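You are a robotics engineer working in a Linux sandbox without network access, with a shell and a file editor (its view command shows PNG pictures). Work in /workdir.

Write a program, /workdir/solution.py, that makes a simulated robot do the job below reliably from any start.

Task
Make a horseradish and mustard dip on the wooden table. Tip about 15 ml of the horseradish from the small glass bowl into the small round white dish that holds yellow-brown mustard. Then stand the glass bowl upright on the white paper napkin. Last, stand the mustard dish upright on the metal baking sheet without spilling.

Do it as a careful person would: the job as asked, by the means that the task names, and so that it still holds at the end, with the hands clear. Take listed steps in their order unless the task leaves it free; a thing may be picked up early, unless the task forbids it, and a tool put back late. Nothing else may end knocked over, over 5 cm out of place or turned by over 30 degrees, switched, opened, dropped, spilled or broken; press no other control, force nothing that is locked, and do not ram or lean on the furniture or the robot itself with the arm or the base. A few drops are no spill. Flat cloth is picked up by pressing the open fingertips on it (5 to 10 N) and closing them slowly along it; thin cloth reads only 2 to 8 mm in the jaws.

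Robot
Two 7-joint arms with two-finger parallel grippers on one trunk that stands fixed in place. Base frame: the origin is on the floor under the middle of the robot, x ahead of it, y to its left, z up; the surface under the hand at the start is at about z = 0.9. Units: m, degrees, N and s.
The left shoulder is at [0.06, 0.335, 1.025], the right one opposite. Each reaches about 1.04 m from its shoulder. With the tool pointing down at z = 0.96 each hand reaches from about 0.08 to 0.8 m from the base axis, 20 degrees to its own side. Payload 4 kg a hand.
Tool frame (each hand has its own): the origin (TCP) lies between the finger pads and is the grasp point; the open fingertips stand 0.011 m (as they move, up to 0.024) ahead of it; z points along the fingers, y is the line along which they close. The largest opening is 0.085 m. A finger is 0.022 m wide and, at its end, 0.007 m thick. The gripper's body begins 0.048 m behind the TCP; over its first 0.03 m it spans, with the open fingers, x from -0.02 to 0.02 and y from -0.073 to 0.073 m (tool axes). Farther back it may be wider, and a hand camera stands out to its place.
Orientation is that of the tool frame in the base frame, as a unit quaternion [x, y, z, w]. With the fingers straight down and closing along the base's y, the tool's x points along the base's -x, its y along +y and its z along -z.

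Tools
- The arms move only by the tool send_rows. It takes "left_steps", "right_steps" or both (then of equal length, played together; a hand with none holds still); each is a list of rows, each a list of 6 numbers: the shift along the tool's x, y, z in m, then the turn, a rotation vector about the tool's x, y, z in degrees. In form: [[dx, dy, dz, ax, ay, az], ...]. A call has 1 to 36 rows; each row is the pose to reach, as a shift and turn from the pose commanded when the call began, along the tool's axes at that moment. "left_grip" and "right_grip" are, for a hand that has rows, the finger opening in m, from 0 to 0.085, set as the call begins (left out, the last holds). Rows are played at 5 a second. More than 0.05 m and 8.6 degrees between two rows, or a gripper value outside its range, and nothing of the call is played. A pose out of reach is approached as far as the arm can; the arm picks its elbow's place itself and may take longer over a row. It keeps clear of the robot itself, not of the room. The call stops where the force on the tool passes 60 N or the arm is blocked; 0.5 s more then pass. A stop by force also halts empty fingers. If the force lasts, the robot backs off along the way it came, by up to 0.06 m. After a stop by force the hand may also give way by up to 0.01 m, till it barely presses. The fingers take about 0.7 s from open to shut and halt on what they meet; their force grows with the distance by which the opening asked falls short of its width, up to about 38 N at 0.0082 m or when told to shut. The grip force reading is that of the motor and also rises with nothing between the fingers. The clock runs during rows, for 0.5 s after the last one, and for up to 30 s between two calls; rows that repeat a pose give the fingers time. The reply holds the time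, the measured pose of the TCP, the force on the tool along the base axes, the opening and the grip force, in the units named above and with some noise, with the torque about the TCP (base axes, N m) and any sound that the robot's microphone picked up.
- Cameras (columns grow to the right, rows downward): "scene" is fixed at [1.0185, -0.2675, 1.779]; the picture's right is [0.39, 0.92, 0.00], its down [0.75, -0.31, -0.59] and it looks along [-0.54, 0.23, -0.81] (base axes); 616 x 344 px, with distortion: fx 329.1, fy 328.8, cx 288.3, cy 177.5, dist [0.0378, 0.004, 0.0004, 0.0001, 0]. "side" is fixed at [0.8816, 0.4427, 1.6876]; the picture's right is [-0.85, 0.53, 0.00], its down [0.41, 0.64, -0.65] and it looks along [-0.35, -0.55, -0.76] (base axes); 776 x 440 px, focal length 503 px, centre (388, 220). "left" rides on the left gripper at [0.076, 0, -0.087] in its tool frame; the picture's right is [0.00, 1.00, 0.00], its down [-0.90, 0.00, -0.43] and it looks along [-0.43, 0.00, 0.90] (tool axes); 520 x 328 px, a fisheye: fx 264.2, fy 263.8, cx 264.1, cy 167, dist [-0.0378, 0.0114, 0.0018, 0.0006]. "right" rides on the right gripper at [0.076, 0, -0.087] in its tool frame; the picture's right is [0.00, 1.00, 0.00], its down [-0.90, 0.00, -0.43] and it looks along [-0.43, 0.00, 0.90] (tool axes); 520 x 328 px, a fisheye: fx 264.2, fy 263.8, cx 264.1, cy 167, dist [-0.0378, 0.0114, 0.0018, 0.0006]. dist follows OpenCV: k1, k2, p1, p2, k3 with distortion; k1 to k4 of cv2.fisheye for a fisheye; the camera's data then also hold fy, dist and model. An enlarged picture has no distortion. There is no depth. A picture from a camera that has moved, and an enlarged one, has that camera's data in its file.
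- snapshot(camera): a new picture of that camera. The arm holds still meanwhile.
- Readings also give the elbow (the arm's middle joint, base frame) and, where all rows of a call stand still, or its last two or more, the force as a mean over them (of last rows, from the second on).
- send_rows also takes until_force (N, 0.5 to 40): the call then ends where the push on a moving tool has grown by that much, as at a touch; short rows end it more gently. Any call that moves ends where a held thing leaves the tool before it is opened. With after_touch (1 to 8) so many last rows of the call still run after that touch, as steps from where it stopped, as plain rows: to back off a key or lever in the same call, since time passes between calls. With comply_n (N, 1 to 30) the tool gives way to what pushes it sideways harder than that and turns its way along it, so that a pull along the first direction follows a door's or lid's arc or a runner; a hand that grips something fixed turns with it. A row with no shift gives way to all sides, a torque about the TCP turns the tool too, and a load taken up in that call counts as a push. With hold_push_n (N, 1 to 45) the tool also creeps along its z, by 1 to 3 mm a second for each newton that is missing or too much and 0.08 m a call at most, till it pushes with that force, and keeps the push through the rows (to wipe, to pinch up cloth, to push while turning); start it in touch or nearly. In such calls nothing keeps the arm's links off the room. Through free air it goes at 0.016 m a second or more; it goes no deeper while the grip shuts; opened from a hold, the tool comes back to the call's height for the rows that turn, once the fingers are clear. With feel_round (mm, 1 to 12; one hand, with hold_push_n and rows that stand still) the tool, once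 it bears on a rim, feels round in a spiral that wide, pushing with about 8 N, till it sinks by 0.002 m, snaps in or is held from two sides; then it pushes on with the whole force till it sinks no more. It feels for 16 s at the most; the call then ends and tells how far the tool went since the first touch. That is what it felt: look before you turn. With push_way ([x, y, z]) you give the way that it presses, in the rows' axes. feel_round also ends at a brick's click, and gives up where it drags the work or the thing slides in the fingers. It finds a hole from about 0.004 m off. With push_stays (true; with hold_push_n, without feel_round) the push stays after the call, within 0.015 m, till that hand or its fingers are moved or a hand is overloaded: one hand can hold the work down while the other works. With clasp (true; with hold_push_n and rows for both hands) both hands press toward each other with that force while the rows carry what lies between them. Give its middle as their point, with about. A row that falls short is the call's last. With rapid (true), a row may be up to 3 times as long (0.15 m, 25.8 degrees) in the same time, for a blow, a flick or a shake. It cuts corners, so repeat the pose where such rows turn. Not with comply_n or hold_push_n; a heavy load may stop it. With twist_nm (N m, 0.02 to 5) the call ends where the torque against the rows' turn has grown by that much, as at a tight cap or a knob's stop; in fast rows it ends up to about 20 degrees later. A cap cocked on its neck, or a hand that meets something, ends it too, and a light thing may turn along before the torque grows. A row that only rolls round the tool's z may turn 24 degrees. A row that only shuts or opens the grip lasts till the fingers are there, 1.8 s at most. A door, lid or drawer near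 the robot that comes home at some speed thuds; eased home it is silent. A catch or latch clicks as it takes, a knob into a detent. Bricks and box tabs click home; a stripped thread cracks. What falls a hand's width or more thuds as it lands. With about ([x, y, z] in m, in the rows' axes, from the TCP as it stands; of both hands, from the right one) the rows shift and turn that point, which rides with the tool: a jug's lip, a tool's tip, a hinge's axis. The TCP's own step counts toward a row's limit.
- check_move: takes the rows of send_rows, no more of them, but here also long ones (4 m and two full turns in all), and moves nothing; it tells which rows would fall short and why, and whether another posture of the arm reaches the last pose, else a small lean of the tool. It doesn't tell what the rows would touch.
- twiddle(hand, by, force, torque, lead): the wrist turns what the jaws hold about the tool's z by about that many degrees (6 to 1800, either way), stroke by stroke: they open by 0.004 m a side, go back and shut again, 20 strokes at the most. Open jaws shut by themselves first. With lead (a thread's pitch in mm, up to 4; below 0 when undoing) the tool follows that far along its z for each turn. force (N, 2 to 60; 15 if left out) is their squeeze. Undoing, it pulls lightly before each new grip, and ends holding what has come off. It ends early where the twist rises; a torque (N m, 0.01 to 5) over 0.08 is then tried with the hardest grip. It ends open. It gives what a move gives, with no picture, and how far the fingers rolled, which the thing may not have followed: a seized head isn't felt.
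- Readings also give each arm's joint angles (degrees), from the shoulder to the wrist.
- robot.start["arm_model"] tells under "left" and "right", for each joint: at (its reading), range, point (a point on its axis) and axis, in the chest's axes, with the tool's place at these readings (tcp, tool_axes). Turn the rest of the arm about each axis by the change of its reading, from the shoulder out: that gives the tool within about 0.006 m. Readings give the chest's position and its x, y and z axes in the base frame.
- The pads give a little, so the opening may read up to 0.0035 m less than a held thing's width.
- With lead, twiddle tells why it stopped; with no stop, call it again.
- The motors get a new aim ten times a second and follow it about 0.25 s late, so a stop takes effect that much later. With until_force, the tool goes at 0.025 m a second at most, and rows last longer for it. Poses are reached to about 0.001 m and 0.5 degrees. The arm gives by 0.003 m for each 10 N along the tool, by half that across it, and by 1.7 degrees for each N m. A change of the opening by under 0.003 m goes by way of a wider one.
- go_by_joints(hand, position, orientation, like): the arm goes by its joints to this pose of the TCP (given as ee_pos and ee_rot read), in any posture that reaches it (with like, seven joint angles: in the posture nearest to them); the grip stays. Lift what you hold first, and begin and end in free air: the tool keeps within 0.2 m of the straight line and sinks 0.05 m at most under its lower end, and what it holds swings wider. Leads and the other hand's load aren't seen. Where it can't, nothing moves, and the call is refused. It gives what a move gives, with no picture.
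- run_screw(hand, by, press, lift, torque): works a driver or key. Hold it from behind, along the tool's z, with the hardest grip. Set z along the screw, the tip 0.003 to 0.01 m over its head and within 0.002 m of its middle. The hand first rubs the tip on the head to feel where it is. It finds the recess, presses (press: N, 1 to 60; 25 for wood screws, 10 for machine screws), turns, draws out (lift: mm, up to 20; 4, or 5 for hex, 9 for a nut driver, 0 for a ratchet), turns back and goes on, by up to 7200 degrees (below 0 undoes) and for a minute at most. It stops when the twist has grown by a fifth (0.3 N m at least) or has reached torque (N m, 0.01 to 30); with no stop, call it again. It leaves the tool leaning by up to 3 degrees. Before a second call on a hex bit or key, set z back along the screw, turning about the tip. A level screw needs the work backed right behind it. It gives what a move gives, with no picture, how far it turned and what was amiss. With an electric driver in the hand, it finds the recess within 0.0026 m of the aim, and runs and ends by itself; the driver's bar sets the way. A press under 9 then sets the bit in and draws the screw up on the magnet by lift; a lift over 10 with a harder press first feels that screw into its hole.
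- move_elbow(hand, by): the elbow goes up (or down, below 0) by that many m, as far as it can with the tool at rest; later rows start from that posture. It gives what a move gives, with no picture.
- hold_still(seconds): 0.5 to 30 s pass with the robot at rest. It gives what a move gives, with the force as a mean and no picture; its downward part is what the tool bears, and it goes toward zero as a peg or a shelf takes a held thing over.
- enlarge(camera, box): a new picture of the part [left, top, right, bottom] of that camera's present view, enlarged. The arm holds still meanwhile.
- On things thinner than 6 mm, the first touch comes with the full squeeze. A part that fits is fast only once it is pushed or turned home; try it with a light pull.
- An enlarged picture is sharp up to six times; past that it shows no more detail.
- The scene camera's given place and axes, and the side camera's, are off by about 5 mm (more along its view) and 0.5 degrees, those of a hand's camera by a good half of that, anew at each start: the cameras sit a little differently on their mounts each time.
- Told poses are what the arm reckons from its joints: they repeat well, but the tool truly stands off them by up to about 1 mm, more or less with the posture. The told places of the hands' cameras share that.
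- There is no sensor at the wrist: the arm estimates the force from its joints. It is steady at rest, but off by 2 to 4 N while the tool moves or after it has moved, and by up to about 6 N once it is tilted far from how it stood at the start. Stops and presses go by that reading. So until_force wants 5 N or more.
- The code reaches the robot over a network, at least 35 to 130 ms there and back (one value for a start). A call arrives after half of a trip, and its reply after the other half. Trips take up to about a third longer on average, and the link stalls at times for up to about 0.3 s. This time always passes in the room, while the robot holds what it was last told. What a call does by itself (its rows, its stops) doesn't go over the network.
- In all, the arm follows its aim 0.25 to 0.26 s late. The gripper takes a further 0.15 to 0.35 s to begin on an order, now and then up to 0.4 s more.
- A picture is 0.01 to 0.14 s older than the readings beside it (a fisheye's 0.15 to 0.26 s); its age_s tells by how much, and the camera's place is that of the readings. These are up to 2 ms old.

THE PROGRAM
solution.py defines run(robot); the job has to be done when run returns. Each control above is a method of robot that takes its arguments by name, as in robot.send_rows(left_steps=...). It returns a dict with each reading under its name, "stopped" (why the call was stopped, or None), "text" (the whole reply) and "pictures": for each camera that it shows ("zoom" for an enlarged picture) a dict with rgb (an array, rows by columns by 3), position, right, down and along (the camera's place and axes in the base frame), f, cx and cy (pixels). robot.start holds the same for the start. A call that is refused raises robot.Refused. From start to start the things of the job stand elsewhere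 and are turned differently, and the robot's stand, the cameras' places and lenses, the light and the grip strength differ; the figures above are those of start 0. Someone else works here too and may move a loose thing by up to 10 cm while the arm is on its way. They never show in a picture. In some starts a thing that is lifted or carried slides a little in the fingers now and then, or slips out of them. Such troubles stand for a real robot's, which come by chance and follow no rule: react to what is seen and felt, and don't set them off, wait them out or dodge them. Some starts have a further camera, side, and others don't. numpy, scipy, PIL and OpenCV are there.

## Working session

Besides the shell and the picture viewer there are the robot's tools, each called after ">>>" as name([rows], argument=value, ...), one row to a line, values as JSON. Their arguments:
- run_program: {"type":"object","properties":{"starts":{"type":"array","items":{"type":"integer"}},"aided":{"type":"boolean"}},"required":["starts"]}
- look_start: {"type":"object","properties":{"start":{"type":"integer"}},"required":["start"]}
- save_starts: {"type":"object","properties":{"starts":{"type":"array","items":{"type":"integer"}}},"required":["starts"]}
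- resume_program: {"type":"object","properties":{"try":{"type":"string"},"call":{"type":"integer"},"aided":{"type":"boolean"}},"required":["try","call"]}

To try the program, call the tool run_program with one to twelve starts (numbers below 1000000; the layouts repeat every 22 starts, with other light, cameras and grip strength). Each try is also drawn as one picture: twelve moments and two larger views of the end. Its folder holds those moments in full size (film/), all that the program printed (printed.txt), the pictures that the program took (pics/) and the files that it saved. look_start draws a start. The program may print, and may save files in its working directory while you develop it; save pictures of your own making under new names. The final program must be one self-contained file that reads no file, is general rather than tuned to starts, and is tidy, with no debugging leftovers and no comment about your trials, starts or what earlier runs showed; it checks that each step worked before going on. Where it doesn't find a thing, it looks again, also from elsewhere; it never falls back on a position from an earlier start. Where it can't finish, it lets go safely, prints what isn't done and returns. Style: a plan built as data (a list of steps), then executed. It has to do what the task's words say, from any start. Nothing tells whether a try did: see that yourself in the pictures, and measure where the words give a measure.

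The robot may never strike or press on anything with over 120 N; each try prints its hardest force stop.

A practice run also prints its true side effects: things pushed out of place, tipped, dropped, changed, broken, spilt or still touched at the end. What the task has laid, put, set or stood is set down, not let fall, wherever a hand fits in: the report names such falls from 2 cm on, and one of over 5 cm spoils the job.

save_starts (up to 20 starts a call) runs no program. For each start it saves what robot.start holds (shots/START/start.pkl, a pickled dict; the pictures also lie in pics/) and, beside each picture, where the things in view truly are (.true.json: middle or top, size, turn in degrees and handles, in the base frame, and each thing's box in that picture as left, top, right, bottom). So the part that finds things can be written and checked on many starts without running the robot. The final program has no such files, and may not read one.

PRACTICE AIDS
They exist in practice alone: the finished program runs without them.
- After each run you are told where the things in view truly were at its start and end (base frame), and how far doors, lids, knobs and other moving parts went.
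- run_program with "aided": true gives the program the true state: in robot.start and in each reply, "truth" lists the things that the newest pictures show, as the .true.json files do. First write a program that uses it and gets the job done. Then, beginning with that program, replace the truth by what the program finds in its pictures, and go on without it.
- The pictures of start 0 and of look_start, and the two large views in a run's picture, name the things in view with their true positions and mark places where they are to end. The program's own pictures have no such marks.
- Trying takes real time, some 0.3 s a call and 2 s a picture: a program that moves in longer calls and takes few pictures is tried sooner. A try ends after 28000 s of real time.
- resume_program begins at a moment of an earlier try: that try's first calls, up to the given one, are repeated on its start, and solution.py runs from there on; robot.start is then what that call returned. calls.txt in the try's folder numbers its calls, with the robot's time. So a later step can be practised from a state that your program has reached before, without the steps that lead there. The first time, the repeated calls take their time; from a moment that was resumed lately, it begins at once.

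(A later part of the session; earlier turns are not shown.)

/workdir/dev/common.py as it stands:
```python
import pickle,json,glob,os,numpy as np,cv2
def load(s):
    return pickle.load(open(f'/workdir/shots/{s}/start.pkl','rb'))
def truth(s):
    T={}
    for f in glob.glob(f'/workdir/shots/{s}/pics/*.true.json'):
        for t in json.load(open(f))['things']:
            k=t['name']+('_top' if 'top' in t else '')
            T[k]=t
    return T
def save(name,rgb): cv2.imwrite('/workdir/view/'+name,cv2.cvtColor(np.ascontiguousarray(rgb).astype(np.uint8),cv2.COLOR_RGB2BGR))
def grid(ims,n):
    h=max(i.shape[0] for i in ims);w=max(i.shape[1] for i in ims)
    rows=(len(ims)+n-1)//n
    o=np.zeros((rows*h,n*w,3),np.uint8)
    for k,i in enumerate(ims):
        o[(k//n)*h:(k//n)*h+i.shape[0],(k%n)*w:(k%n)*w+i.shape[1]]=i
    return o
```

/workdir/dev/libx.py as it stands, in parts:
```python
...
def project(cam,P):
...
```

View /workdir/view/b.png

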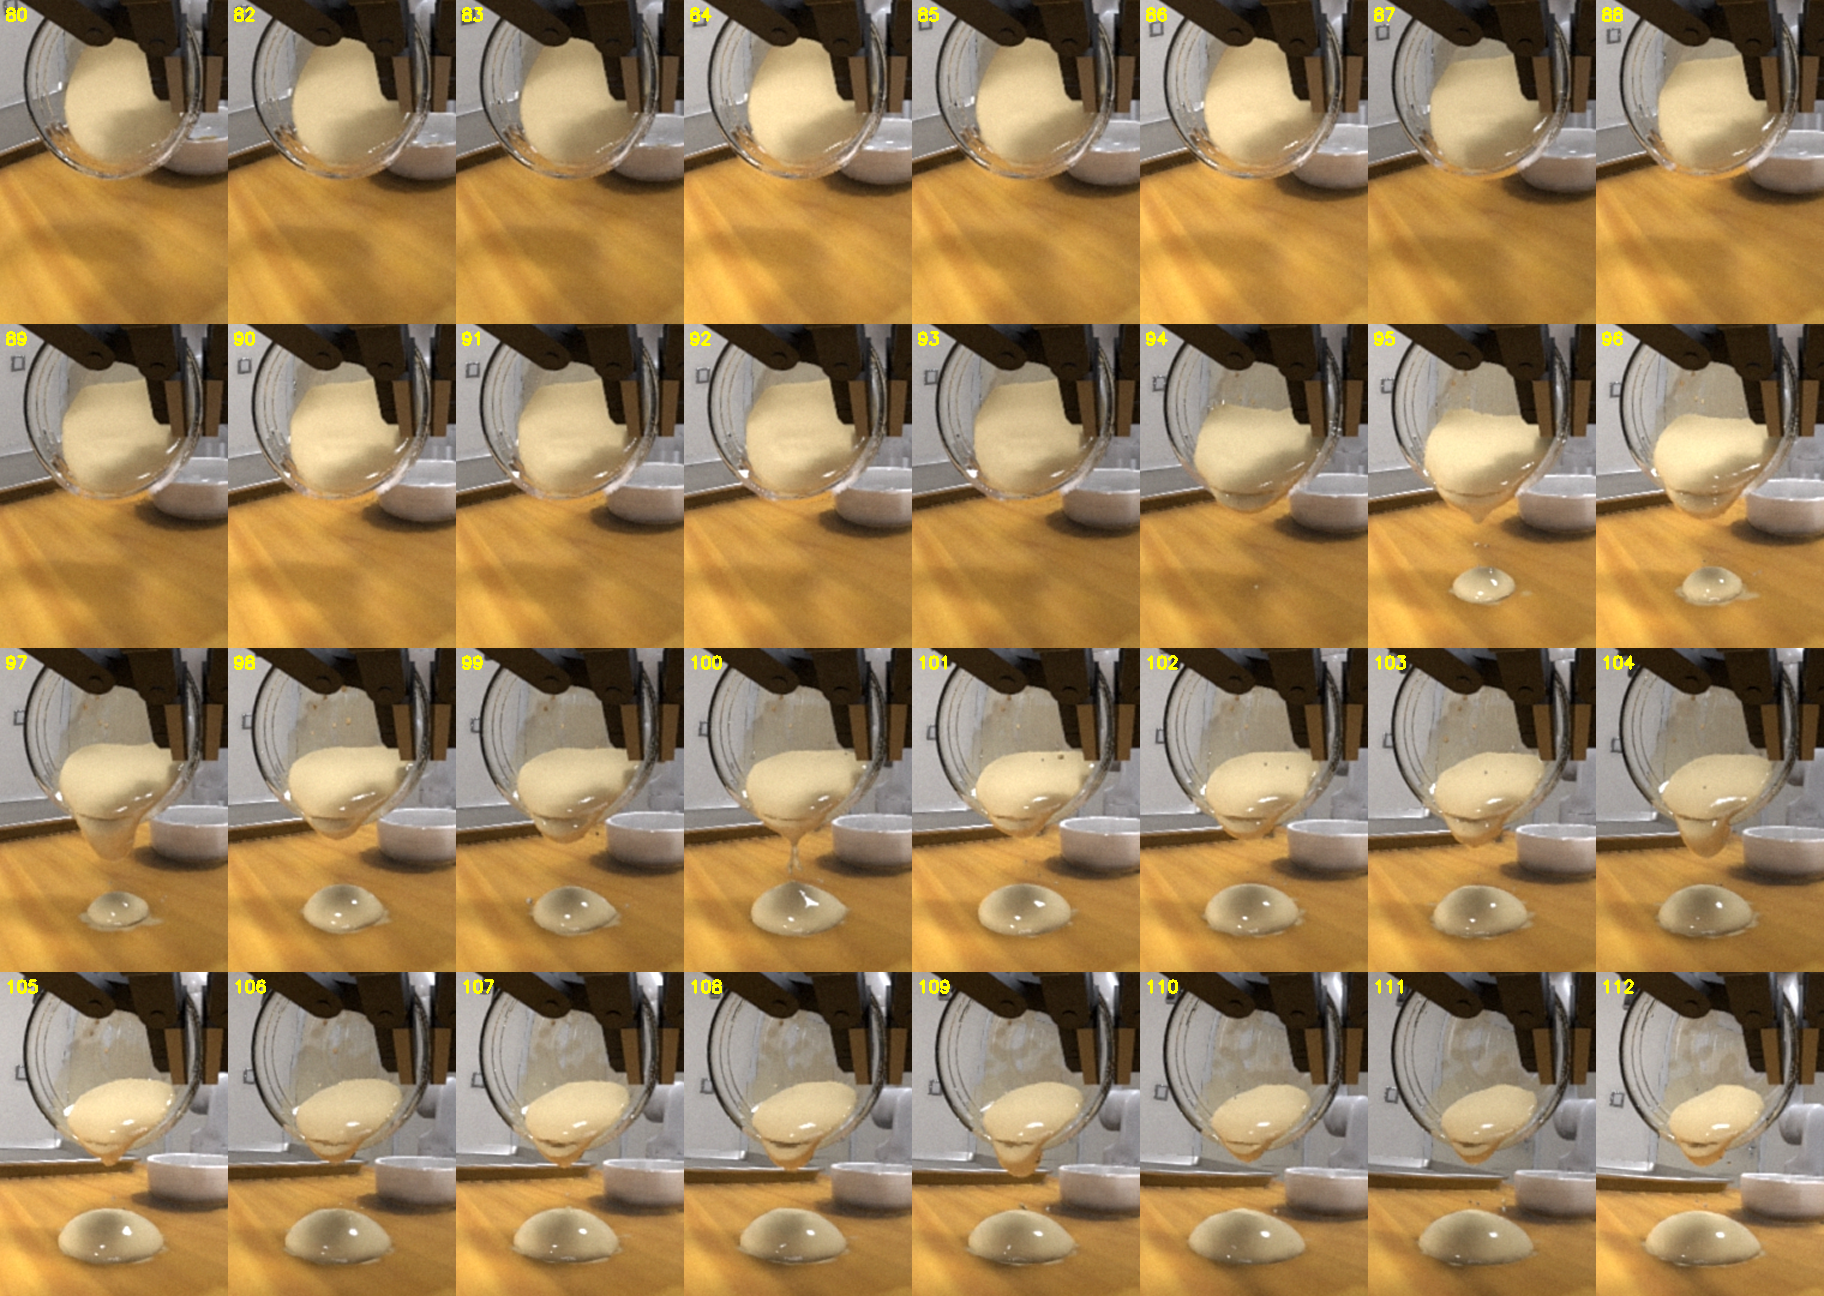

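```bash
cd /workdir/dev; cat > col.py <<'E'
from common import *; from lib0 import project
np.set_printoptions(precision=2,suppress=True,linewidth=200)
def samp(p,P):
    u=project(p,np.atleast_2d(P)).round().astype(int);H,W=p['rgb'].shape[:2]
    ok=(u[:,0]>=0)&(u[:,0]<W)&(u[:,1]>=0)&(u[:,1]<H)
    if ok.mean()<.9: return np.full(3,np.nan)
    return np.median(p['rgb'][u[ok,1],u[ok,0]].astype(float),0)
def disc(c,r,z,r0=0):
    a=np.random.rand(200)*6.283; rr=np.sqrt(np.random.uniform(r0**2,r*r,200)); return np.c_[c[0]+rr*np.cos(a),c[1]+rr*np.sin(a),np.full(200,z)]
rows={}
for s in range(40):
    st=load(s);T=truth(s)
    for c,p in st['pictures'].items():
        B=T['small glass bowl']['centre'];D=T['mustard dish']['centre'];N=T['paper napkin']['centre'];S=T['baking sheet_top']['top']
        w=samp(p,disc([.52,.1],.15,.9))
        def f(x): x=x+4; return np.array([np.log(x[0]/x[2]),np.log(x[0]/x[1]),np.log(x[1])])
        for k,P in dict(paste=disc(B,.02,.92),must=disc(D,.012,.912),rim=disc(D,.041,.931,.039),nap=disc(N,.04,.9),sheet=disc([S[0]-.08,S[1]],.06,.904)).items():
            x=samp(p,P)
            if x.max()>60: rows.setdefault((k,c in('left','right')),[]).append(np.r_[f(x),f(x)-f(w)])
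        rows.setdefault(('wood',c in('left','right')),[]).append(np.r_[f(w),0,0,0])
for k,v in sorted(rows.items()):
    v=np.array(v);v=v[~np.isnan(v).any(1)];print(k,len(v));print(np.percentile(v,[2,15,50,85,98],axis=0).T.reshape(2,-1))
E
python3 col.py
```

```text
('must', False) 80
[[ 0.43  0.72  0.87  1.01  1.08  0.13  0.17  0.2   0.24  0.27  4.54  4.61  4.74  4.88  5.03]
 [-0.8  -0.43 -0.26 -0.06  0.12 -0.2  -0.15 -0.12 -0.09 -0.06 -0.32 -0.23 -0.16 -0.07  0.05]]
('must', True) 70
[[ 0.12  0.65  0.85  1.    1.13  0.06  0.14  0.19  0.24  0.27  4.56  4.72  4.85  4.99  5.11]
 [-0.96 -0.4  -0.19 -0.06  0.04 -0.26 -0.14 -0.12 -0.1  -0.07 -0.46 -0.21 -0.14 -0.09  0.04]]
('nap', False) 80
[[-0.05 -0.02  0.04  0.09  0.17 -0.04 -0.02  0.01  0.04  0.08  5.16  5.29  5.39  5.48  5.55]
 [-1.2  -1.17 -1.11 -0.97 -0.83 -0.34 -0.33 -0.31 -0.29 -0.27  0.35  0.39  0.47  0.55  0.59]]
('nap', True) 70
[[-0.05 -0.    0.03  0.08  0.14 -0.03 -0.01  0.01  0.03  0.07  5.25  5.35  5.43  5.54  5.56]
 [-1.18 -1.12 -1.03 -0.95 -0.88 -0.35 -0.32 -0.3  -0.29 -0.27  0.33  0.38  0.42  0.49  0.54]]
('paste', False) 80
[[ 0.35  0.38  0.46  0.53  0.61  0.08  0.1   0.13  0.16  0.21  4.94  5.08  5.19  5.31  5.4 ]
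 [-0.79 -0.76 -0.67 -0.55 -0.4  -0.23 -0.21 -0.2  -0.17 -0.15  0.07  0.18  0.3   0.38  0.43]]
('paste', True) 73
[[ 0.21  0.35  0.43  0.49  0.54  0.03  0.08  0.12  0.15  0.21  4.12  5.13  5.28  5.41  5.5 ]
 [-0.97 -0.71 -0.64 -0.55 -0.46 -0.29 -0.22 -0.19 -0.18 -0.13 -0.93  0.17  0.3   0.36  0.41]]
('rim', False) 80
[[ 0.1   0.14  0.26  0.67  1.04  0.04  0.06  0.11  0.2   0.34  4.61  4.8   5.02  5.25  5.36]
 [-1.07 -1.01 -0.86 -0.41 -0.13 -0.29 -0.25 -0.22 -0.1  -0.05 -0.26 -0.06  0.09  0.34  0.51]]
('rim', True) 72
[[ 0.07  0.11  0.23  0.41  0.82  0.01  0.04  0.09  0.17  0.29  4.43  4.88  5.15  5.35  5.48]
 [-1.11 -0.99 -0.8  -0.6  -0.19 -0.31 -0.26 -0.22 -0.13 -0.03 -0.56 -0.1   0.14  0.31  0.43]]
('sheet', False) 80
[[-0.02  0.02  0.16  0.26  0.33 -0.02  0.    0.05  0.1   0.14  4.41  4.56  4.96  5.5   5.56]
 [-1.2  -1.12 -0.98 -0.79 -0.7  -0.34 -0.31 -0.26 -0.23 -0.21 -0.43 -0.33  0.01  0.61  0.7 ]]
('sheet', True) 77
[[ 0.11  0.18  0.24  0.3   0.35  0.03  0.06  0.09  0.12  0.15  4.52  4.6   4.72  4.94  5.24]
 [-0.94 -0.89 -0.82 -0.74 -0.69 -0.25 -0.24 -0.22 -0.2  -0.19 -0.44 -0.37 -0.3  -0.09  0.27]]
('wood', False) 80
[[0.87 0.98 1.13 1.24 1.31 0.27 0.29 0.32 0.35 0.4  4.7  4.8  4.93 5.02 5.13]
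 [0.   0.   0.   0.   0.   0.   0.   0.   0.   0.   0.   0.   0.   0.   0.  ]]
('wood', True) 79
[[0.85 0.96 1.05 1.16 1.24 0.26 0.28 0.31 0.34 0.39 4.83 4.89 5.   5.12 5.23]
 [0.   0.   0.   0.   0.   0.   0.   0.   0.   0.   0.   0.   0.   0.   0.  ]]
```

```bash
cd /workdir; ls; ls dev runs; wc -l dev/*.py solution.py
```

```text
dev
pics
runs
shots
solution.py
start0
view
dev:
col.py
common.py
kin.py
lib0.py
lib1.py
lib2.py
libx.py
sheet.py
t1.py
t2.py
t3.py

runs:
003_start0
004_start0
005_start0
006_start0
007_start0
008_start0
008_start22
008_start44
009_start22
   22 dev/col.py
   18 dev/common.py
   26 dev/kin.py
   53 dev/lib0.py
   64 dev/lib1.py
    6 dev/lib2.py
  117 dev/libx.py
   12 dev/sheet.py
   10 dev/t1.py
    5 dev/t2.py
   13 dev/t3.py
  145 solution.py
  491 total
```

```bash
cd /workdir; cat dev/lib0.py dev/lib1.py dev/lib2.py dev/common.py dev/sheet.py
```

```text
import numpy as np, cv2, pickle, json
from scipy.spatial.transform import Rotation as Rot, Slerp
def down(yaw):
    """fingers down; yaw 0: tool x = -X"""
    return Rot.from_euler('z',yaw,degrees=True)*Rot.from_quat([0,1,0,0])
class Bot:
    def __init__(s,robot):
        s.r=robot; s.last=robot.start; s.n=0; s.log=[]
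    def pose(s,h): return np.array(s.last[h+'_ee_pos']),Rot.from_quat(s.last[h+'_ee_rot'])
    def keep(s,tag,rep=None):
        rep=rep or s.last
        s.log.append((tag,rep))
    def dump(s):
        pickle.dump(s.log,open('log.pkl','wb'))
    def path(s,h,poses,grip=None,**kw):
        for i in range(0,len(poses),36):
            p0,R0=s.pose(h)
            rows=[list(R0.inv().apply(p-p0))+list((R0.inv()*R).as_rotvec(degrees=True)) for p,R in poses[i:i+36]]
            a={h+'_steps':[[float(v) for v in r] for r in rows]}
            if grip is not None: a[h+'_grip']=grip
            s.last=s.r.send_rows(**a,**kw)
            if s.last['stopped']: print('STOP',s.last['stopped']); break
        return s.last
    def move(s,h,p,R=None,step=0.04,ang=7.5,grip=None,**kw):
        p0,R0=s.pose(h); p=np.array(p,float)
        if R is None: R=R0
        n=max(1,int(np.ceil(max(np.linalg.norm(p-p0)/step,np.degrees((R0.inv()*R).magnitude())/ang))))
        sl=Slerp([0,1],Rot.concatenate([R0,R]))
        return s.path(h,[(p0+(p-p0)*k/n,sl(k/n)) for k in range(1,n+1)],grip,**kw)
    def grip(s,h,w,n=1):
        s.last=s.r.send_rows(**{h+'_steps':[[0]*6]*n,h+'_grip':w}); return s.last
    def snap(s,c,tag=''):
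        r=s.r.snapshot(camera=c); s.keep(tag,r); return r
    def zoom(s,c,box,tag=''):
        r=s.r.enlarge(camera=c,box=[int(v) for v in box]); s.keep(tag,r); return r
def project(cam,P):
    P=np.asarray(P,float); d=P-cam['position']
    x,y,z=d@cam['right'],d@cam['down'],d@cam['along']
    m=cam.get('model')
    if m=='fisheye':
        r=np.hypot(x,y)+1e-12; t=np.arctan2(r,z); k=cam['dist']
        td=t*(1+k[0]*t**2+k[1]*t**4+k[2]*t**6+k[3]*t**8); a,b=x*td/r,y*td/r
    else:
        a,b=x/z,y/z
        if m=='radial':
            k1,k2,p1,p2,k3=cam['dist']; r2=a*a+b*b; g=1+k1*r2+k2*r2**2+k3*r2**3
            a,b=a*g+2*p1*a*b+p2*(r2+2*a*a),b*g+p1*(r2+2*b*b)+2*p2*a*b
    return np.stack([cam['cx']+cam['f']*a,cam['cy']+cam.get('fy',cam['f'])*b],-1)
def thing(rep,name):
    tr=rep['truth']
    if isinstance(tr,dict): tr=tr.get('things',tr)
    for t in tr:
        if t['name']==name: return t
def rod(a,t):
    K=np.zeros(a.shape[:-1]+(3,3)); K[...,0,1],K[...,0,2],K[...,1,2]=-a[...,2],a[...,1],-a[...,0]; K=K-np.swapaxes(K,-1,-2)
    t=t[...,None,None]
    return np.eye(3)+np.sin(t)*K+(1-np.cos(t))*K@K
class Kin:
    def __init__(s,start,h):
        m=start['arm_model'][h]; c=np.array(start['chest position'])
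        s.q0=np.radians(m['at']); s.P=np.array(m['point'])+c; s.A=np.array(m['axis']); s.A/=np.linalg.norm(s.A,axis=1)[:,None]
        s.tcp=np.array(m['tcp'])+c; s.R=Rot.from_matrix(np.array(m['tool_axes']).T).as_matrix(); s.lim=np.radians(m['range'])
    def fk(s,q):
        n=len(q); R=np.tile(np.eye(3),(n,1,1)); t=np.zeros((n,3)); P=[];A=[]
        for i in range(7):
            p=R@s.P[i]+t;a=R@s.A[i];P.append(p);A.append(a)
            Q=rod(a,q[:,i]-s.q0[i]);R=Q@R;t=(Q@(t-p)[...,None])[...,0]+p
        return R@s.tcp+t,R@s.R,np.stack(P,1),np.stack(A,1)
    def follow(s,q,ps,Rs):
        """ps (N,T,3)"""
        Q=[];E=[];PP=[]
        for k in range(ps.shape[1]):
            for it in range(3):
                p,R,P,A=s.fk(q); d=Rs[:,k]@np.swapaxes(R,1,2)
                e=np.c_[ps[:,k]-p,0.5*np.stack([d[:,2,1]-d[:,1,2],d[:,0,2]-d[:,2,0],d[:,1,0]-d[:,0,1]],1)]
                Jt=np.concatenate([np.cross(A,p[:,None]-P),A],2)
                dq=(Jt@np.linalg.solve(np.swapaxes(Jt,1,2)@Jt+1e-5*np.eye(6),e[...,None]))[...,0]
                q=q+np.clip(dq*(0.5 if it==0 else 1),-.3,.3)
            p,R,P,A=s.fk(q); Q.append(q);E.append(np.linalg.norm(ps[:,k]-p,axis=1));PP.append(P)
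        return np.stack(Q,1),np.stack(E,1),np.stack(PP,1)
def rz(a): return Rot.from_euler('z',a,degrees=True)
def pinch(side,wall,beta,r,depth):
    """tool pose in the vessel frame (origin rim centre)"""
    R=down(0)*Rot.from_euler('x',side*wall,degrees=True)*Rot.from_euler('y',beta,degrees=True)
    corner=np.array([0,side*(r-depth*np.tan(np.radians(wall))),-depth])
    return corner-R.apply([-0.011*np.sign(beta),0,0.0235]),R
PROF=[(0,0),(0.003,0.012),(0.009,0.03),(0.02,0.046)]
def pour_frame(D,yaw,th,gap=0.012,back=0.008):
    """vessel pose; lip at vessel -x"""
    t=np.radians(th); dz=max(hh*np.cos(t)-d*np.sin(t) for d,hh in PROF)
    Rv=rz(yaw)*Rot.from_euler('y',-th,degrees=True)
    lip=np.array([D[0],D[1],0.931+gap+dz])+rz(yaw).apply([back,0,0])
    return lip-Rv.apply([-0.044,0,0]),Rv
def tool(v,g): return v[0]+v[1].apply(g[0]),v[1]*g[1]
def lerp(a,b,n):
    sl=Slerp([0,1],Rot.concatenate([a[1],b[1]])); return [(a[0]+(b[0]-a[0])*k/n,sl(k/n)) for k in range(1,n+1)]
def search(start,h,q,pose,B,D,beta=50,top=125):
    K=Kin(start,h); C=[];paths=[]
    for side in (1,-1):
        g=pinch(side,13,beta,0.043,0.015)
        for yaw in range(-30,330,15):
            for dy in range(-90,91,30):
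                v=(np.array([B[0],B[1],0.946]),rz(yaw)); G=tool(v,g)
                sg=1 if h=='left' else -1
                y=yaw*sg; v=(v[0],rz(y)); G=tool(v,g)
                path=[(pose[0]+(G[0]+[0,0,.15]-pose[0])*k/20,rz(y*k/20)*pose[1]) for k in range(1,21)]
                path+=lerp(path[-1],(G[0]+[0,0,.1],G[1]),8)+[(G[0]+[0,0,.05],G[1]),G,(G[0]+[0,0,.05],G[1])]
                path+=lerp(path[-1],tool(pour_frame(D,y,0),g),8)
                path+=[tool(pour_frame(D,y+dy*min(1,th/70),th),g) for th in range(5,top+1,5)]
                C.append((side,y,dy));paths.append(path)
    ps=np.array([[p for p,R in x] for x in paths]);Rs=np.array([Rot.concatenate([R for p,R in x]).as_matrix() for x in paths])
    Q,E,P=K.follow(np.tile(np.radians(q),(len(C),1)),ps,Rs)
    mar=np.degrees(np.minimum(Q-K.lim[:,0],K.lim[:,1]-Q)).min((1,2)); j6=np.degrees(np.abs(Q[:,:,5])).min(1); el=P[:,:,3,2].min(1)
    sc=np.minimum(np.minimum(mar/20,j6/35),(el-1.05)/0.2)-E.max(1)*100
    o=np.argsort(-sc)
    for i in o[:8]: print(C[i],'%.2f mar %.0f j6 %.0f el %.2f'%(sc[i],mar[i],j6[i],el[i]),np.degrees(Q[i,30]).round(),np.degrees(Q[i,-1]).round())
    return C[o[0]]
def brief(b,h,tag=''):
    r=b.last; print(tag,r['time_s'],r[h+'_ee_pos'],'F',r[h+'_ft_force'],'w',r[h+'_width'],r[h+'_grasp_force'],'q',r[h+'_joint angles'],'el',r[h+'_elbow'][2])
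def tr(r):
    for n in ('small glass bowl',): print('   ',thing(r,n))
    for t in r['truth']:
        if t['name'] not in ('small glass bowl','mustard dish','paper napkin','baking sheet','teaspoon','spoon'): print('   ',t)
import pickle,json,glob,os,numpy as np,cv2
def load(s):
    return pickle.load(open(f'/workdir/shots/{s}/start.pkl','rb'))
def truth(s):
    T={}
    for f in glob.glob(f'/workdir/shots/{s}/pics/*.true.json'):
        for t in json.load(open(f))['things']:
            k=t['name']+('_top' if 'top' in t else '')
            T[k]=t
    return T
def save(name,rgb): cv2.imwrite('/workdir/view/'+name,cv2.cvtColor(np.ascontiguousarray(rgb).astype(np.uint8),cv2.COLOR_RGB2BGR))
def grid(ims,n):
    h=max(i.shape[0] for i in ims);w=max(i.shape[1] for i in ims)
    rows=(len(ims)+n-1)//n
    o=np.zeros((rows*h,n*w,3),np.uint8)
    for k,i in enumerate(ims):
        o[(k//n)*h:(k//n)*h+i.shape[0],(k%n)*w:(k%n)*w+i.shape[1]]=i
    return o
import sys,glob
from common import *
d=sys.argv[1]; pat=sys.argv[2] if len(sys.argv)>2 else '*'; n=int(sys.argv[3]) if len(sys.argv)>3 else 4
W=int(sys.argv[4]) if len(sys.argv)>4 else 460
d=sorted(glob.glob(f'/workdir/runs/{d}*'))[-1]
fs=[f for f in sorted(glob.glob(f'{d}/pics/{pat}.png')) if '000_' not in f]
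if len(sys.argv)>5: fs=eval('fs['+sys.argv[5]+']')
ims=[]
for f in fs:
    i=cv2.imread(f)[...,::-1]; i=cv2.resize(i,(W,int(W*i.shape[0]/i.shape[1])),interpolation=cv2.INTER_AREA).copy()
    cv2.putText(i,os.path.basename(f)[:-4],(5,16),0,.5,(255,0,255),1); ims.append(i)
save('sheet.png',grid(ims,n)); print(d,len(ims))
```

```bash
cd /workdir; sed -n 120,150p solution.py; cat runs/009_start22/printed.txt | head -60; cat runs/009_start22/calls.txt | head -30; cat start0/pics/000_scene.true.json 2>/dev/null | head -50; ls shots/0/pics
```

```text
def tr(r):
    for n in ('small glass bowl',): print('   ',thing(r,n))
    for t in r['truth']:
        if t['name'] not in ('small glass bowl','mustard dish','paper napkin','baking sheet','teaspoon','spoon'): print('   ',t)
def run(robot):
    b=Bot(robot); h='left'
    B=np.array(thing(robot.start,'small glass bowl')['centre']); D=np.array([0.52,0.02,0.9])
    b.move('right',[0.45,-0.45,1.2],down(-30))
    side,y=-1,215
    pose=b.pose(h)
    b.path(h,[(pose[0]+(B+[0,0,.17]-pose[0])*k/30,rz(y*k/30)*pose[1]) for k in range(1,31)],grip=0.024)
    g=pinch(side,10,40,0.043,0.019); v=(np.array([B[0],B[1],0.946]),rz(y)); G=tool(v,g)
    b.move(h,G[0]+[0,0,.05],G[1],grip=0.024); b.move(h,*G,step=0.015); b.move(h,*G); b.grip(h,0.0)
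    def rec(th):
        r=b.snap(h,(th,b.last['time_s'],b.last[h+'_ee_pos'],b.last[h+'_ee_rot'])); t=thing(r,'small glass bowl'); p,R=b.pose(h)
        Rv=R*g[1].inv(); cv=p-Rv.apply(g[0])
        print('  th',th,'t',b.last['time_s'],'tilt',t['tilt'],'c',(1000*Rv.inv().apply(np.array(t['centre'])-cv)+[0,0,23]).round(),'w',b.last[h+'_width'],b.last[h+'_grasp_force'])
    rec(0)
    b.move(h,G[0]+[0,0,0.04],G[1],step=0.01); rec(0)
    at=lambda th: tool(pour_frame(D,y,th,gap=0.016),g)
    b.move(h,*at(0),step=0.02)
    b.path(h,[at(t) for t in np.linspace(0,80,21)[1:]]); rec(80)
    for th in range(82,113,1):
        b.path(h,[at(th)]*5); rec(th)
    b.path(h,[at(t) for t in np.linspace(112,0,30)[1:]]); rec(0)
    b.dump()
  th 0 t 15.5 tilt 1 c [-0. -1. -1.] w 0.0065 27.8
  th 0 t 17.1 tilt 0 c [-1. -1. -1.] w 0.0065 28.0
  th 80 t 23.5 tilt 80 c [-1. -1. -1.] w 0.0065 28.1
  th 82 t 25.3 tilt 82 c [-1. -1. -1.] w 0.0065 28.4
  th 83 t 27.0 tilt 83 c [-1. -1. -1.] w 0.0065 28.0
  th 84 t 28.8 tilt 84 c [-1. -1. -1.] w 0.0065 27.7
  th 85 t 30.6 tilt 84 c [-1. -1. -2.] w 0.0065 28.4
  th 86 t 32.3 tilt 86 c [-1. -1. -2.] w 0.0065 28.1
  th 87 t 34.1 tilt 87 c [-1. -0. -1.] w 0.0065 27.7
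  th 88 t 35.9 tilt 88 c [-1. -2. -1.] w 0.0065 28.5
  th 89 t 37.7 tilt 89 c [-1. -1. -1.] w 0.0065 27.9
  th 90 t 39.4 tilt 90 c [-1. -1. -1.] w 0.0065 28.1
  th 91 t 41.2 tilt 91 c [-1. -2. -1.] w 0.0065 28.1
  th 92 t 43.0 tilt 92 c [-1. -1. -2.] w 0.0065 28.2
  th 93 t 44.7 tilt 93 c [-1. -1. -1.] w 0.0065 27.7
  th 94 t 46.5 tilt 94 c [-1. -1. -1.] w 0.0065 27.6
  th 95 t 48.3 tilt 94 c [-1. -1. -1.] w 0.0065 28.1
  th 96 t 50.0 tilt 96 c [-1. -1. -1.] w 0.0065 27.7
  th 97 t 51.8 tilt 97 c [-1. -1. -1.] w 0.0065 28.1
  th 98 t 53.6 tilt 98 c [-1. -1. -1.] w 0.0065 27.9
  th 99 t 55.4 tilt 99 c [-1. -1. -1.] w 0.0065 27.5
  th 100 t 57.1 tilt 100 c [-1. -1. -1.] w 0.0065 27.6
  th 101 t 58.9 tilt 101 c [-2. -1. -1.] w 0.0065 28.1
  th 102 t 60.7 tilt 102 c [-1. -1. -1.] w 0.0065 27.6
  th 103 t 62.4 tilt 103 c [-1. -1. -1.] w 0.0065 28.2
  th 104 t 64.2 tilt 104 c [-1. -1. -1.] w 0.0065 28.1
  th 105 t 66.0 tilt 105 c [-1. -1. -1.] w 0.0065 27.4
  th 106 t 67.7 tilt 106 c [-1. -1. -1.] w 0.0065 28.7
  th 107 t 69.5 tilt 107 c [-1. -1. -0.] w 0.0065 28.1
  th 108 t 71.3 tilt 108 c [-1. -1. -1.] w 0.0065 27.5
  th 109 t 73.0 tilt 108 c [-1. -1. -1.] w 0.0065 28.0
  th 110 t 74.8 tilt 110 c [-1. -1. -1.] w 0.0065 28.0
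  th 111 t 76.6 tilt 110 c [-1. -1. -1.] w 0.0065 28.3
  th 112 t 78.3 tilt 112 c [-1. -0. -1.] w 0.0065 27.1
  th 0 t 84.9 tilt 0 c [-1. -1. -0.] w 0.0065 28.1
1 3.0 s send_rows
2 9.6 s send_rows
3 12.0 s send_rows
4 13.4 s send_rows
5 14.3 s send_rows
6 15.5 s send_rows
7 15.6 s snapshot
8 17.1 s send_rows
9 17.2 s snapshot
10 18.9 s send_rows
11 23.5 s send_rows
12 23.6 s snapshot
13 25.3 s send_rows
14 25.4 s snapshot
15 27.0 s send_rows
16 27.2 s snapshot
17 28.8 s send_rows
18 28.9 s snapshot
19 30.6 s send_rows
20 30.7 s snapshot
21 32.3 s send_rows
22 32.5 s snapshot
23 34.1 s send_rows
24 34.2 s snapshot
25 35.9 s send_rows
26 36.0 s snapshot
27 37.7 s send_rows
28 37.8 s snapshot
29 39.4 s send_rows
30 39.6 s snapshot
000_left.json
000_left.png
000_left.true.json
000_right.json
000_right.png
000_right.true.json
000_scene.json
000_scene.png
000_scene.true.json
000_side.json
000_side.png
000_side.true.json
```

View /workdir/start0/pics/000_scene.png

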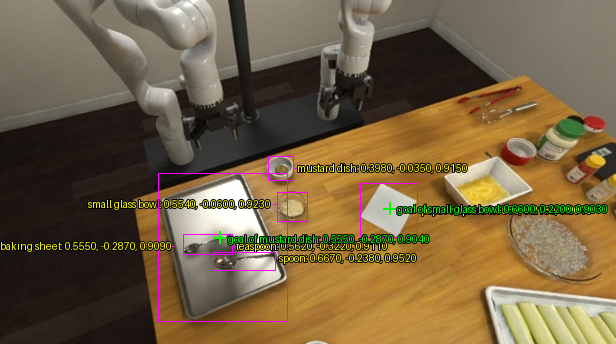

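```bash
cd /workdir/dev; cat > lay.py <<'E'
from common import *
for s in range(22):
    T=truth(s); st=load(s)
    f=lambda n:np.round(T[n]['centre'][:2],3) if n in T else None
    print(s,'B',f('small glass bowl'),'D',f('mustard dish'),'N',f('paper napkin'),T['paper napkin'].get('yaw'),'S',f('baking sheet'),'L',np.round(st['left_ee_pos'],2),'R',np.round(st['right_ee_pos'],2),'cam',np.round(st['pictures']['scene']['position'],2))
print(truth(0))
E
python lay.py; cat ../shots/0/pics/000_scene.true.json | head -c 1500
```

```text
0 B [ 0.554 -0.06 ] D [ 0.398 -0.035] N [0.658 0.218] None S [ 0.555 -0.287] L [0.44 0.14 1.14] R [ 0.41 -0.21  1.14] cam [ 1.02 -0.27  1.78]
1 B [0.701 0.089] D [ 0.63  -0.045] N [0.658 0.268] None S [ 0.555 -0.277] L [0.35 0.14 1.21] R [ 0.4  -0.23  1.17] cam [0.76 0.39 1.81]
2 B [0.383 0.275] D [ 0.374 -0.083] N [0.658 0.168] None S [ 0.555 -0.279] L [0.36 0.12 1.17] R [ 0.32 -0.2   1.22] cam [ 0.74 -0.78  1.6 ]
3 B [0.719 0.056] D [0.424 0.131] N [0.658 0.268] None S [ 0.555 -0.318] L [0.41 0.21 1.14] R [ 0.35 -0.13  1.17] cam [0.95 0.21 1.83]
4 B [0.373 0.072] D [0.715 0.097] N [0.658 0.268] None S [ 0.555 -0.163] L [0.43 0.17 1.14] R [ 0.41 -0.2   1.14] cam [1.14 0.04 1.65]
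5 B [0.453 0.092] D [0.609 0.086] N [0.658 0.268] None S [ 0.555 -0.282] L [0.42 0.19 1.14] R [ 0.41 -0.2   1.14] cam [ 1.12 -0.1   1.73]
6 B [ 0.336 -0.013] D [0.442 0.181] N [0.608 0.218] None S [ 0.505 -0.292] L [0.4  0.22 1.14] R [ 0.44 -0.14  1.14] cam [0.72 0.66 1.53]
7 B [0.425 0.336] D [0.482 0.005] N [0.658 0.218] None S [ 0.555 -0.208] L [0.35 0.13 1.21] R [ 0.43 -0.17  1.14] cam [0.93 0.39 1.81]
8 B [ 0.462 -0.074] D [0.659 0.063] N [0.708 0.218] None S [ 0.605 -0.276] L [0.37 0.09 1.17] R [ 0.41 -0.22  1.17] cam [ 1.25 -0.15  1.6 ]
9 B [0.533 0.273] D [0.629 0.053] N [0.708 0.218] None S [ 0.52  -0.177] L [0.41 0.21 1.14] R [ 0.37 -0.09  1.18] cam [0.71 0.57 1.72]
10 B [0.528 0.147] D [0.403 0.072] N [0.708 0.218] None S [ 0.531 -0.178] L [0.42 0.19 1.14] R [ 0.34 -0.16  1.17] cam [ 1.28 -0.65  1.73]
11 B [0.524 0.427] D [0.552 0.27 ] N [0.708 0.218] None S [ 0.54  -0.178] L [0.37 0.28 1.2 ] R [ 0.37 -0.06  1.14] cam [1.19 0.4  1.65]
12 B [ 0.577 -0.1  ] D [ 0.764 -0.013] N [0.708 0.168] None S None L [0.37 0.08 1.14] R [ 0.31 -0.21  1.23] cam [0.62 0.44 1.74]
13 B [0.5   0.442] D [0.668 0.072] N [0.708 0.268] None S [ 0.537 -0.128] L [0.38 0.26 1.14] R [ 0.37 -0.06  1.17] cam [ 0.88 -0.4   1.74]
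14 B [0.457 0.034] D [ 0.708 -0.073] N [0.708 0.168] None S [ 0.605 -0.358] L [0.36 0.09 1.14] R [ 0.37 -0.27  1.14] cam [ 0.95 -1.12  1.77]
15 B [0.534 0.341] D [0.492 0.079] N [0.708 0.168] None S [ 0.519 -0.229] L [0.41 0.21 1.14] R [ 0.43 -0.17  1.14] cam [0.97 0.47 1.73]
16 B [0.37  0.276] D [0.398 0.028] N [0.608 0.218] None S [ 0.45  -0.178] L [0.34 0.15 1.21] R [ 0.34 -0.15  1.19] cam [ 0.98 -0.89  1.68]
17 B [0.584 0.026] D [ 0.638 -0.149] N [0.658 0.218] None S [ 0.555 -0.364] L [0.36 0.11 1.14] R [ 0.38 -0.27  1.14] cam [ 1.17 -0.53  1.57]
18 B [0.364 0.203] D [ 0.712 -0.08 ] N [0.658 0.218] None S [ 0.555 -0.337] L [0.36 0.12 1.18] R [ 0.38 -0.25  1.17] cam [0.73 0.54 1.73]
19 B [0.459 0.06 ] D [0.564 0.021] N [0.608 0.218] None S [ 0.505 -0.208] L [0.36 0.11 1.21] R [ 0.4  -0.22  1.14] cam [ 0.92 -0.45  1.68]
20 B [0.475 0.275] D [0.51  0.033] N [0.658 0.268] None S [ 0.555 -0.191] L [0.33 0.19 1.21] R [ 0.36 -0.12  1.18] cam [1.11 0.14 1.72]
21 B [0.328 0.38 ] D [ 0.645 -0.002] N [0.608 0.218] None S [ 0.505 -0.214] L [0.4  0.22 1.14] R [ 0.36 -0.1   1.17] cam [ 1.15 -0.1   1.67]
{'small glass bowl': {'name': 'small glass bowl', 'centre': [0.554, -0.06, 0.923], 'size': [0.09, 0.09, 0.046], 'yaw': 130.0, 'tilt': 0, 'foot_top_z': [0.9, 0.946], 'box': [95, 170, 153, 230]}, 'mustard dish': {'name': 'mustard dish', 'centre': [0.398, -0.035, 0.915], 'size': [0.084, 0.084, 0.031], 'yaw': 109.0, 'tilt': 0, 'foot_top_z': [0.9, 0.931], 'box': [89, 51, 159, 126]}, 'paper napkin': {'name': 'paper napkin', 'centre': [0.658, 0.218, 0.901], 'corners': [[0.751, 0.19, 0.9], [0.67, 0.316, 0.9], [0.569, 0.25, 0.9], [0.65, 0.124, 0.9]], 'top_z': 0.901, 'own_corners': [[0.569, 0.25, 0.9], [0.65, 0.124, 0.9], [0.65, 0.124, 0.901], [0.569, 0.25, 0.901]], 'lies_open': 0.54, 'box':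 [251, 198, 353, 279]}, 'baking sheet_top': {'name': 'baking sheet', 'top': [0.555, -0.287, 0.904], 'size': [0.355, 0.235], 'yaw': 1.0}, 'baking sheet': {'name': 'baking sheet', 'centre': [0.555, -0.287, 0.909], 'size': [0.39, 0.27, 0.018], 'yaw': 1.0, 'tilt': 0, 'foot_top_z': [0.9, 0.918], 'box': [-17, 62, 116, 274]}, 'teaspoon': {'name': 'teaspoon', 'centre': [0.562, -0.322, 0.911], 'size': [0.14, 0.029, 0.014], 'yaw': -89.0, 'tilt': 0, 'foot_top_z': [0.904, 0.918], 'handles': [[0.562, -0.303, 0.911]], 'box': [13, 183, 53, 199]}, 'spoon': {'name': 'spoon', 'centre': [0.667, -0.238, 0.952], 'size': [0.189, 0.039, 0.018], 'yaw': -88.0, 'tilt': 27, 'foot_top_z': [0.901, 1.004], 'handles': [[0.666, -0.215, 0.94]], 'box': [22, 221, 113, 284]}}
{"time_s": 0.0, "things": [{"name": "small glass bowl", "centre": [0.554, -0.06, 0.923], "size": [0.09, 0.09, 0.046], "yaw": 130.0, "tilt": 0, "foot_top_z": [0.9, 0.946], "box": [277, 192, 307, 221]}, {"name": "mustard dish", "centre": [0.398, -0.035, 0.915], "size": [0.084, 0.084, 0.031], "yaw": 109.0, "tilt": 0, "foot_top_z": [0.9, 0.931], "box": [268, 156, 293, 180]}, {"name": "paper napkin", "centre": [0.658, 0.218, 0.901], "corners": [[0.751, 0.19, 0.9], [0.67, 0.316, 0.9], [0.569, 0.25, 0.9], [0.65, 0.124, 0.9]], "top_z": 0.901, "own_corners": [[0.569, 0.25, 0.9], [0.65, 0.124, 0.9], [0.65, 0.124, 0.901], [0.569, 0.25, 0.901]], "lies_open": 0.54, "box": [360, 183, 417, 237]}, {"name": "baking sheet", "top": [0.555, -0.287, 0.904], "size": [0.355, 0.235], "yaw": 1.0}, {"name": "baking sheet", "centre": [0.555, -0.287, 0.909], "size": [0.39, 0.27, 0.018], "yaw": 1.0, "tilt": 0, "foot_top_z": [0.9, 0.918], "box": [158, 173, 287, 321]}, {"name": "teaspoon", "centre": [0.562, -0.322, 0.911], "size": [0.14, 0.029, 0.014], "yaw": -89.0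, "tilt": 0, "foot_top_z": [0.904, 0.918], "handles": [[0.562, -0.303, 0.911]], "box": [183, 234, 232, 254]}, {"name": "spoon", "centre": [0.667, -0.238, 0.952], "size": [0.189, 0.039, 0.018], "yaw": -88.0, "tilt": 27, "foot_top_z": [0.901, 1.004], "handles": [[0.666, -0.215, 0.94]], "box": [213, 252, 275, 270]}]}
```

```bash
cd /workdir/dev; python -c "
from common import *
ims=[load(s)['pictures']['scene']['rgb'] for s in range(12)]
save('g.png',grid(ims,3))
"
```

```text
(no output)
```

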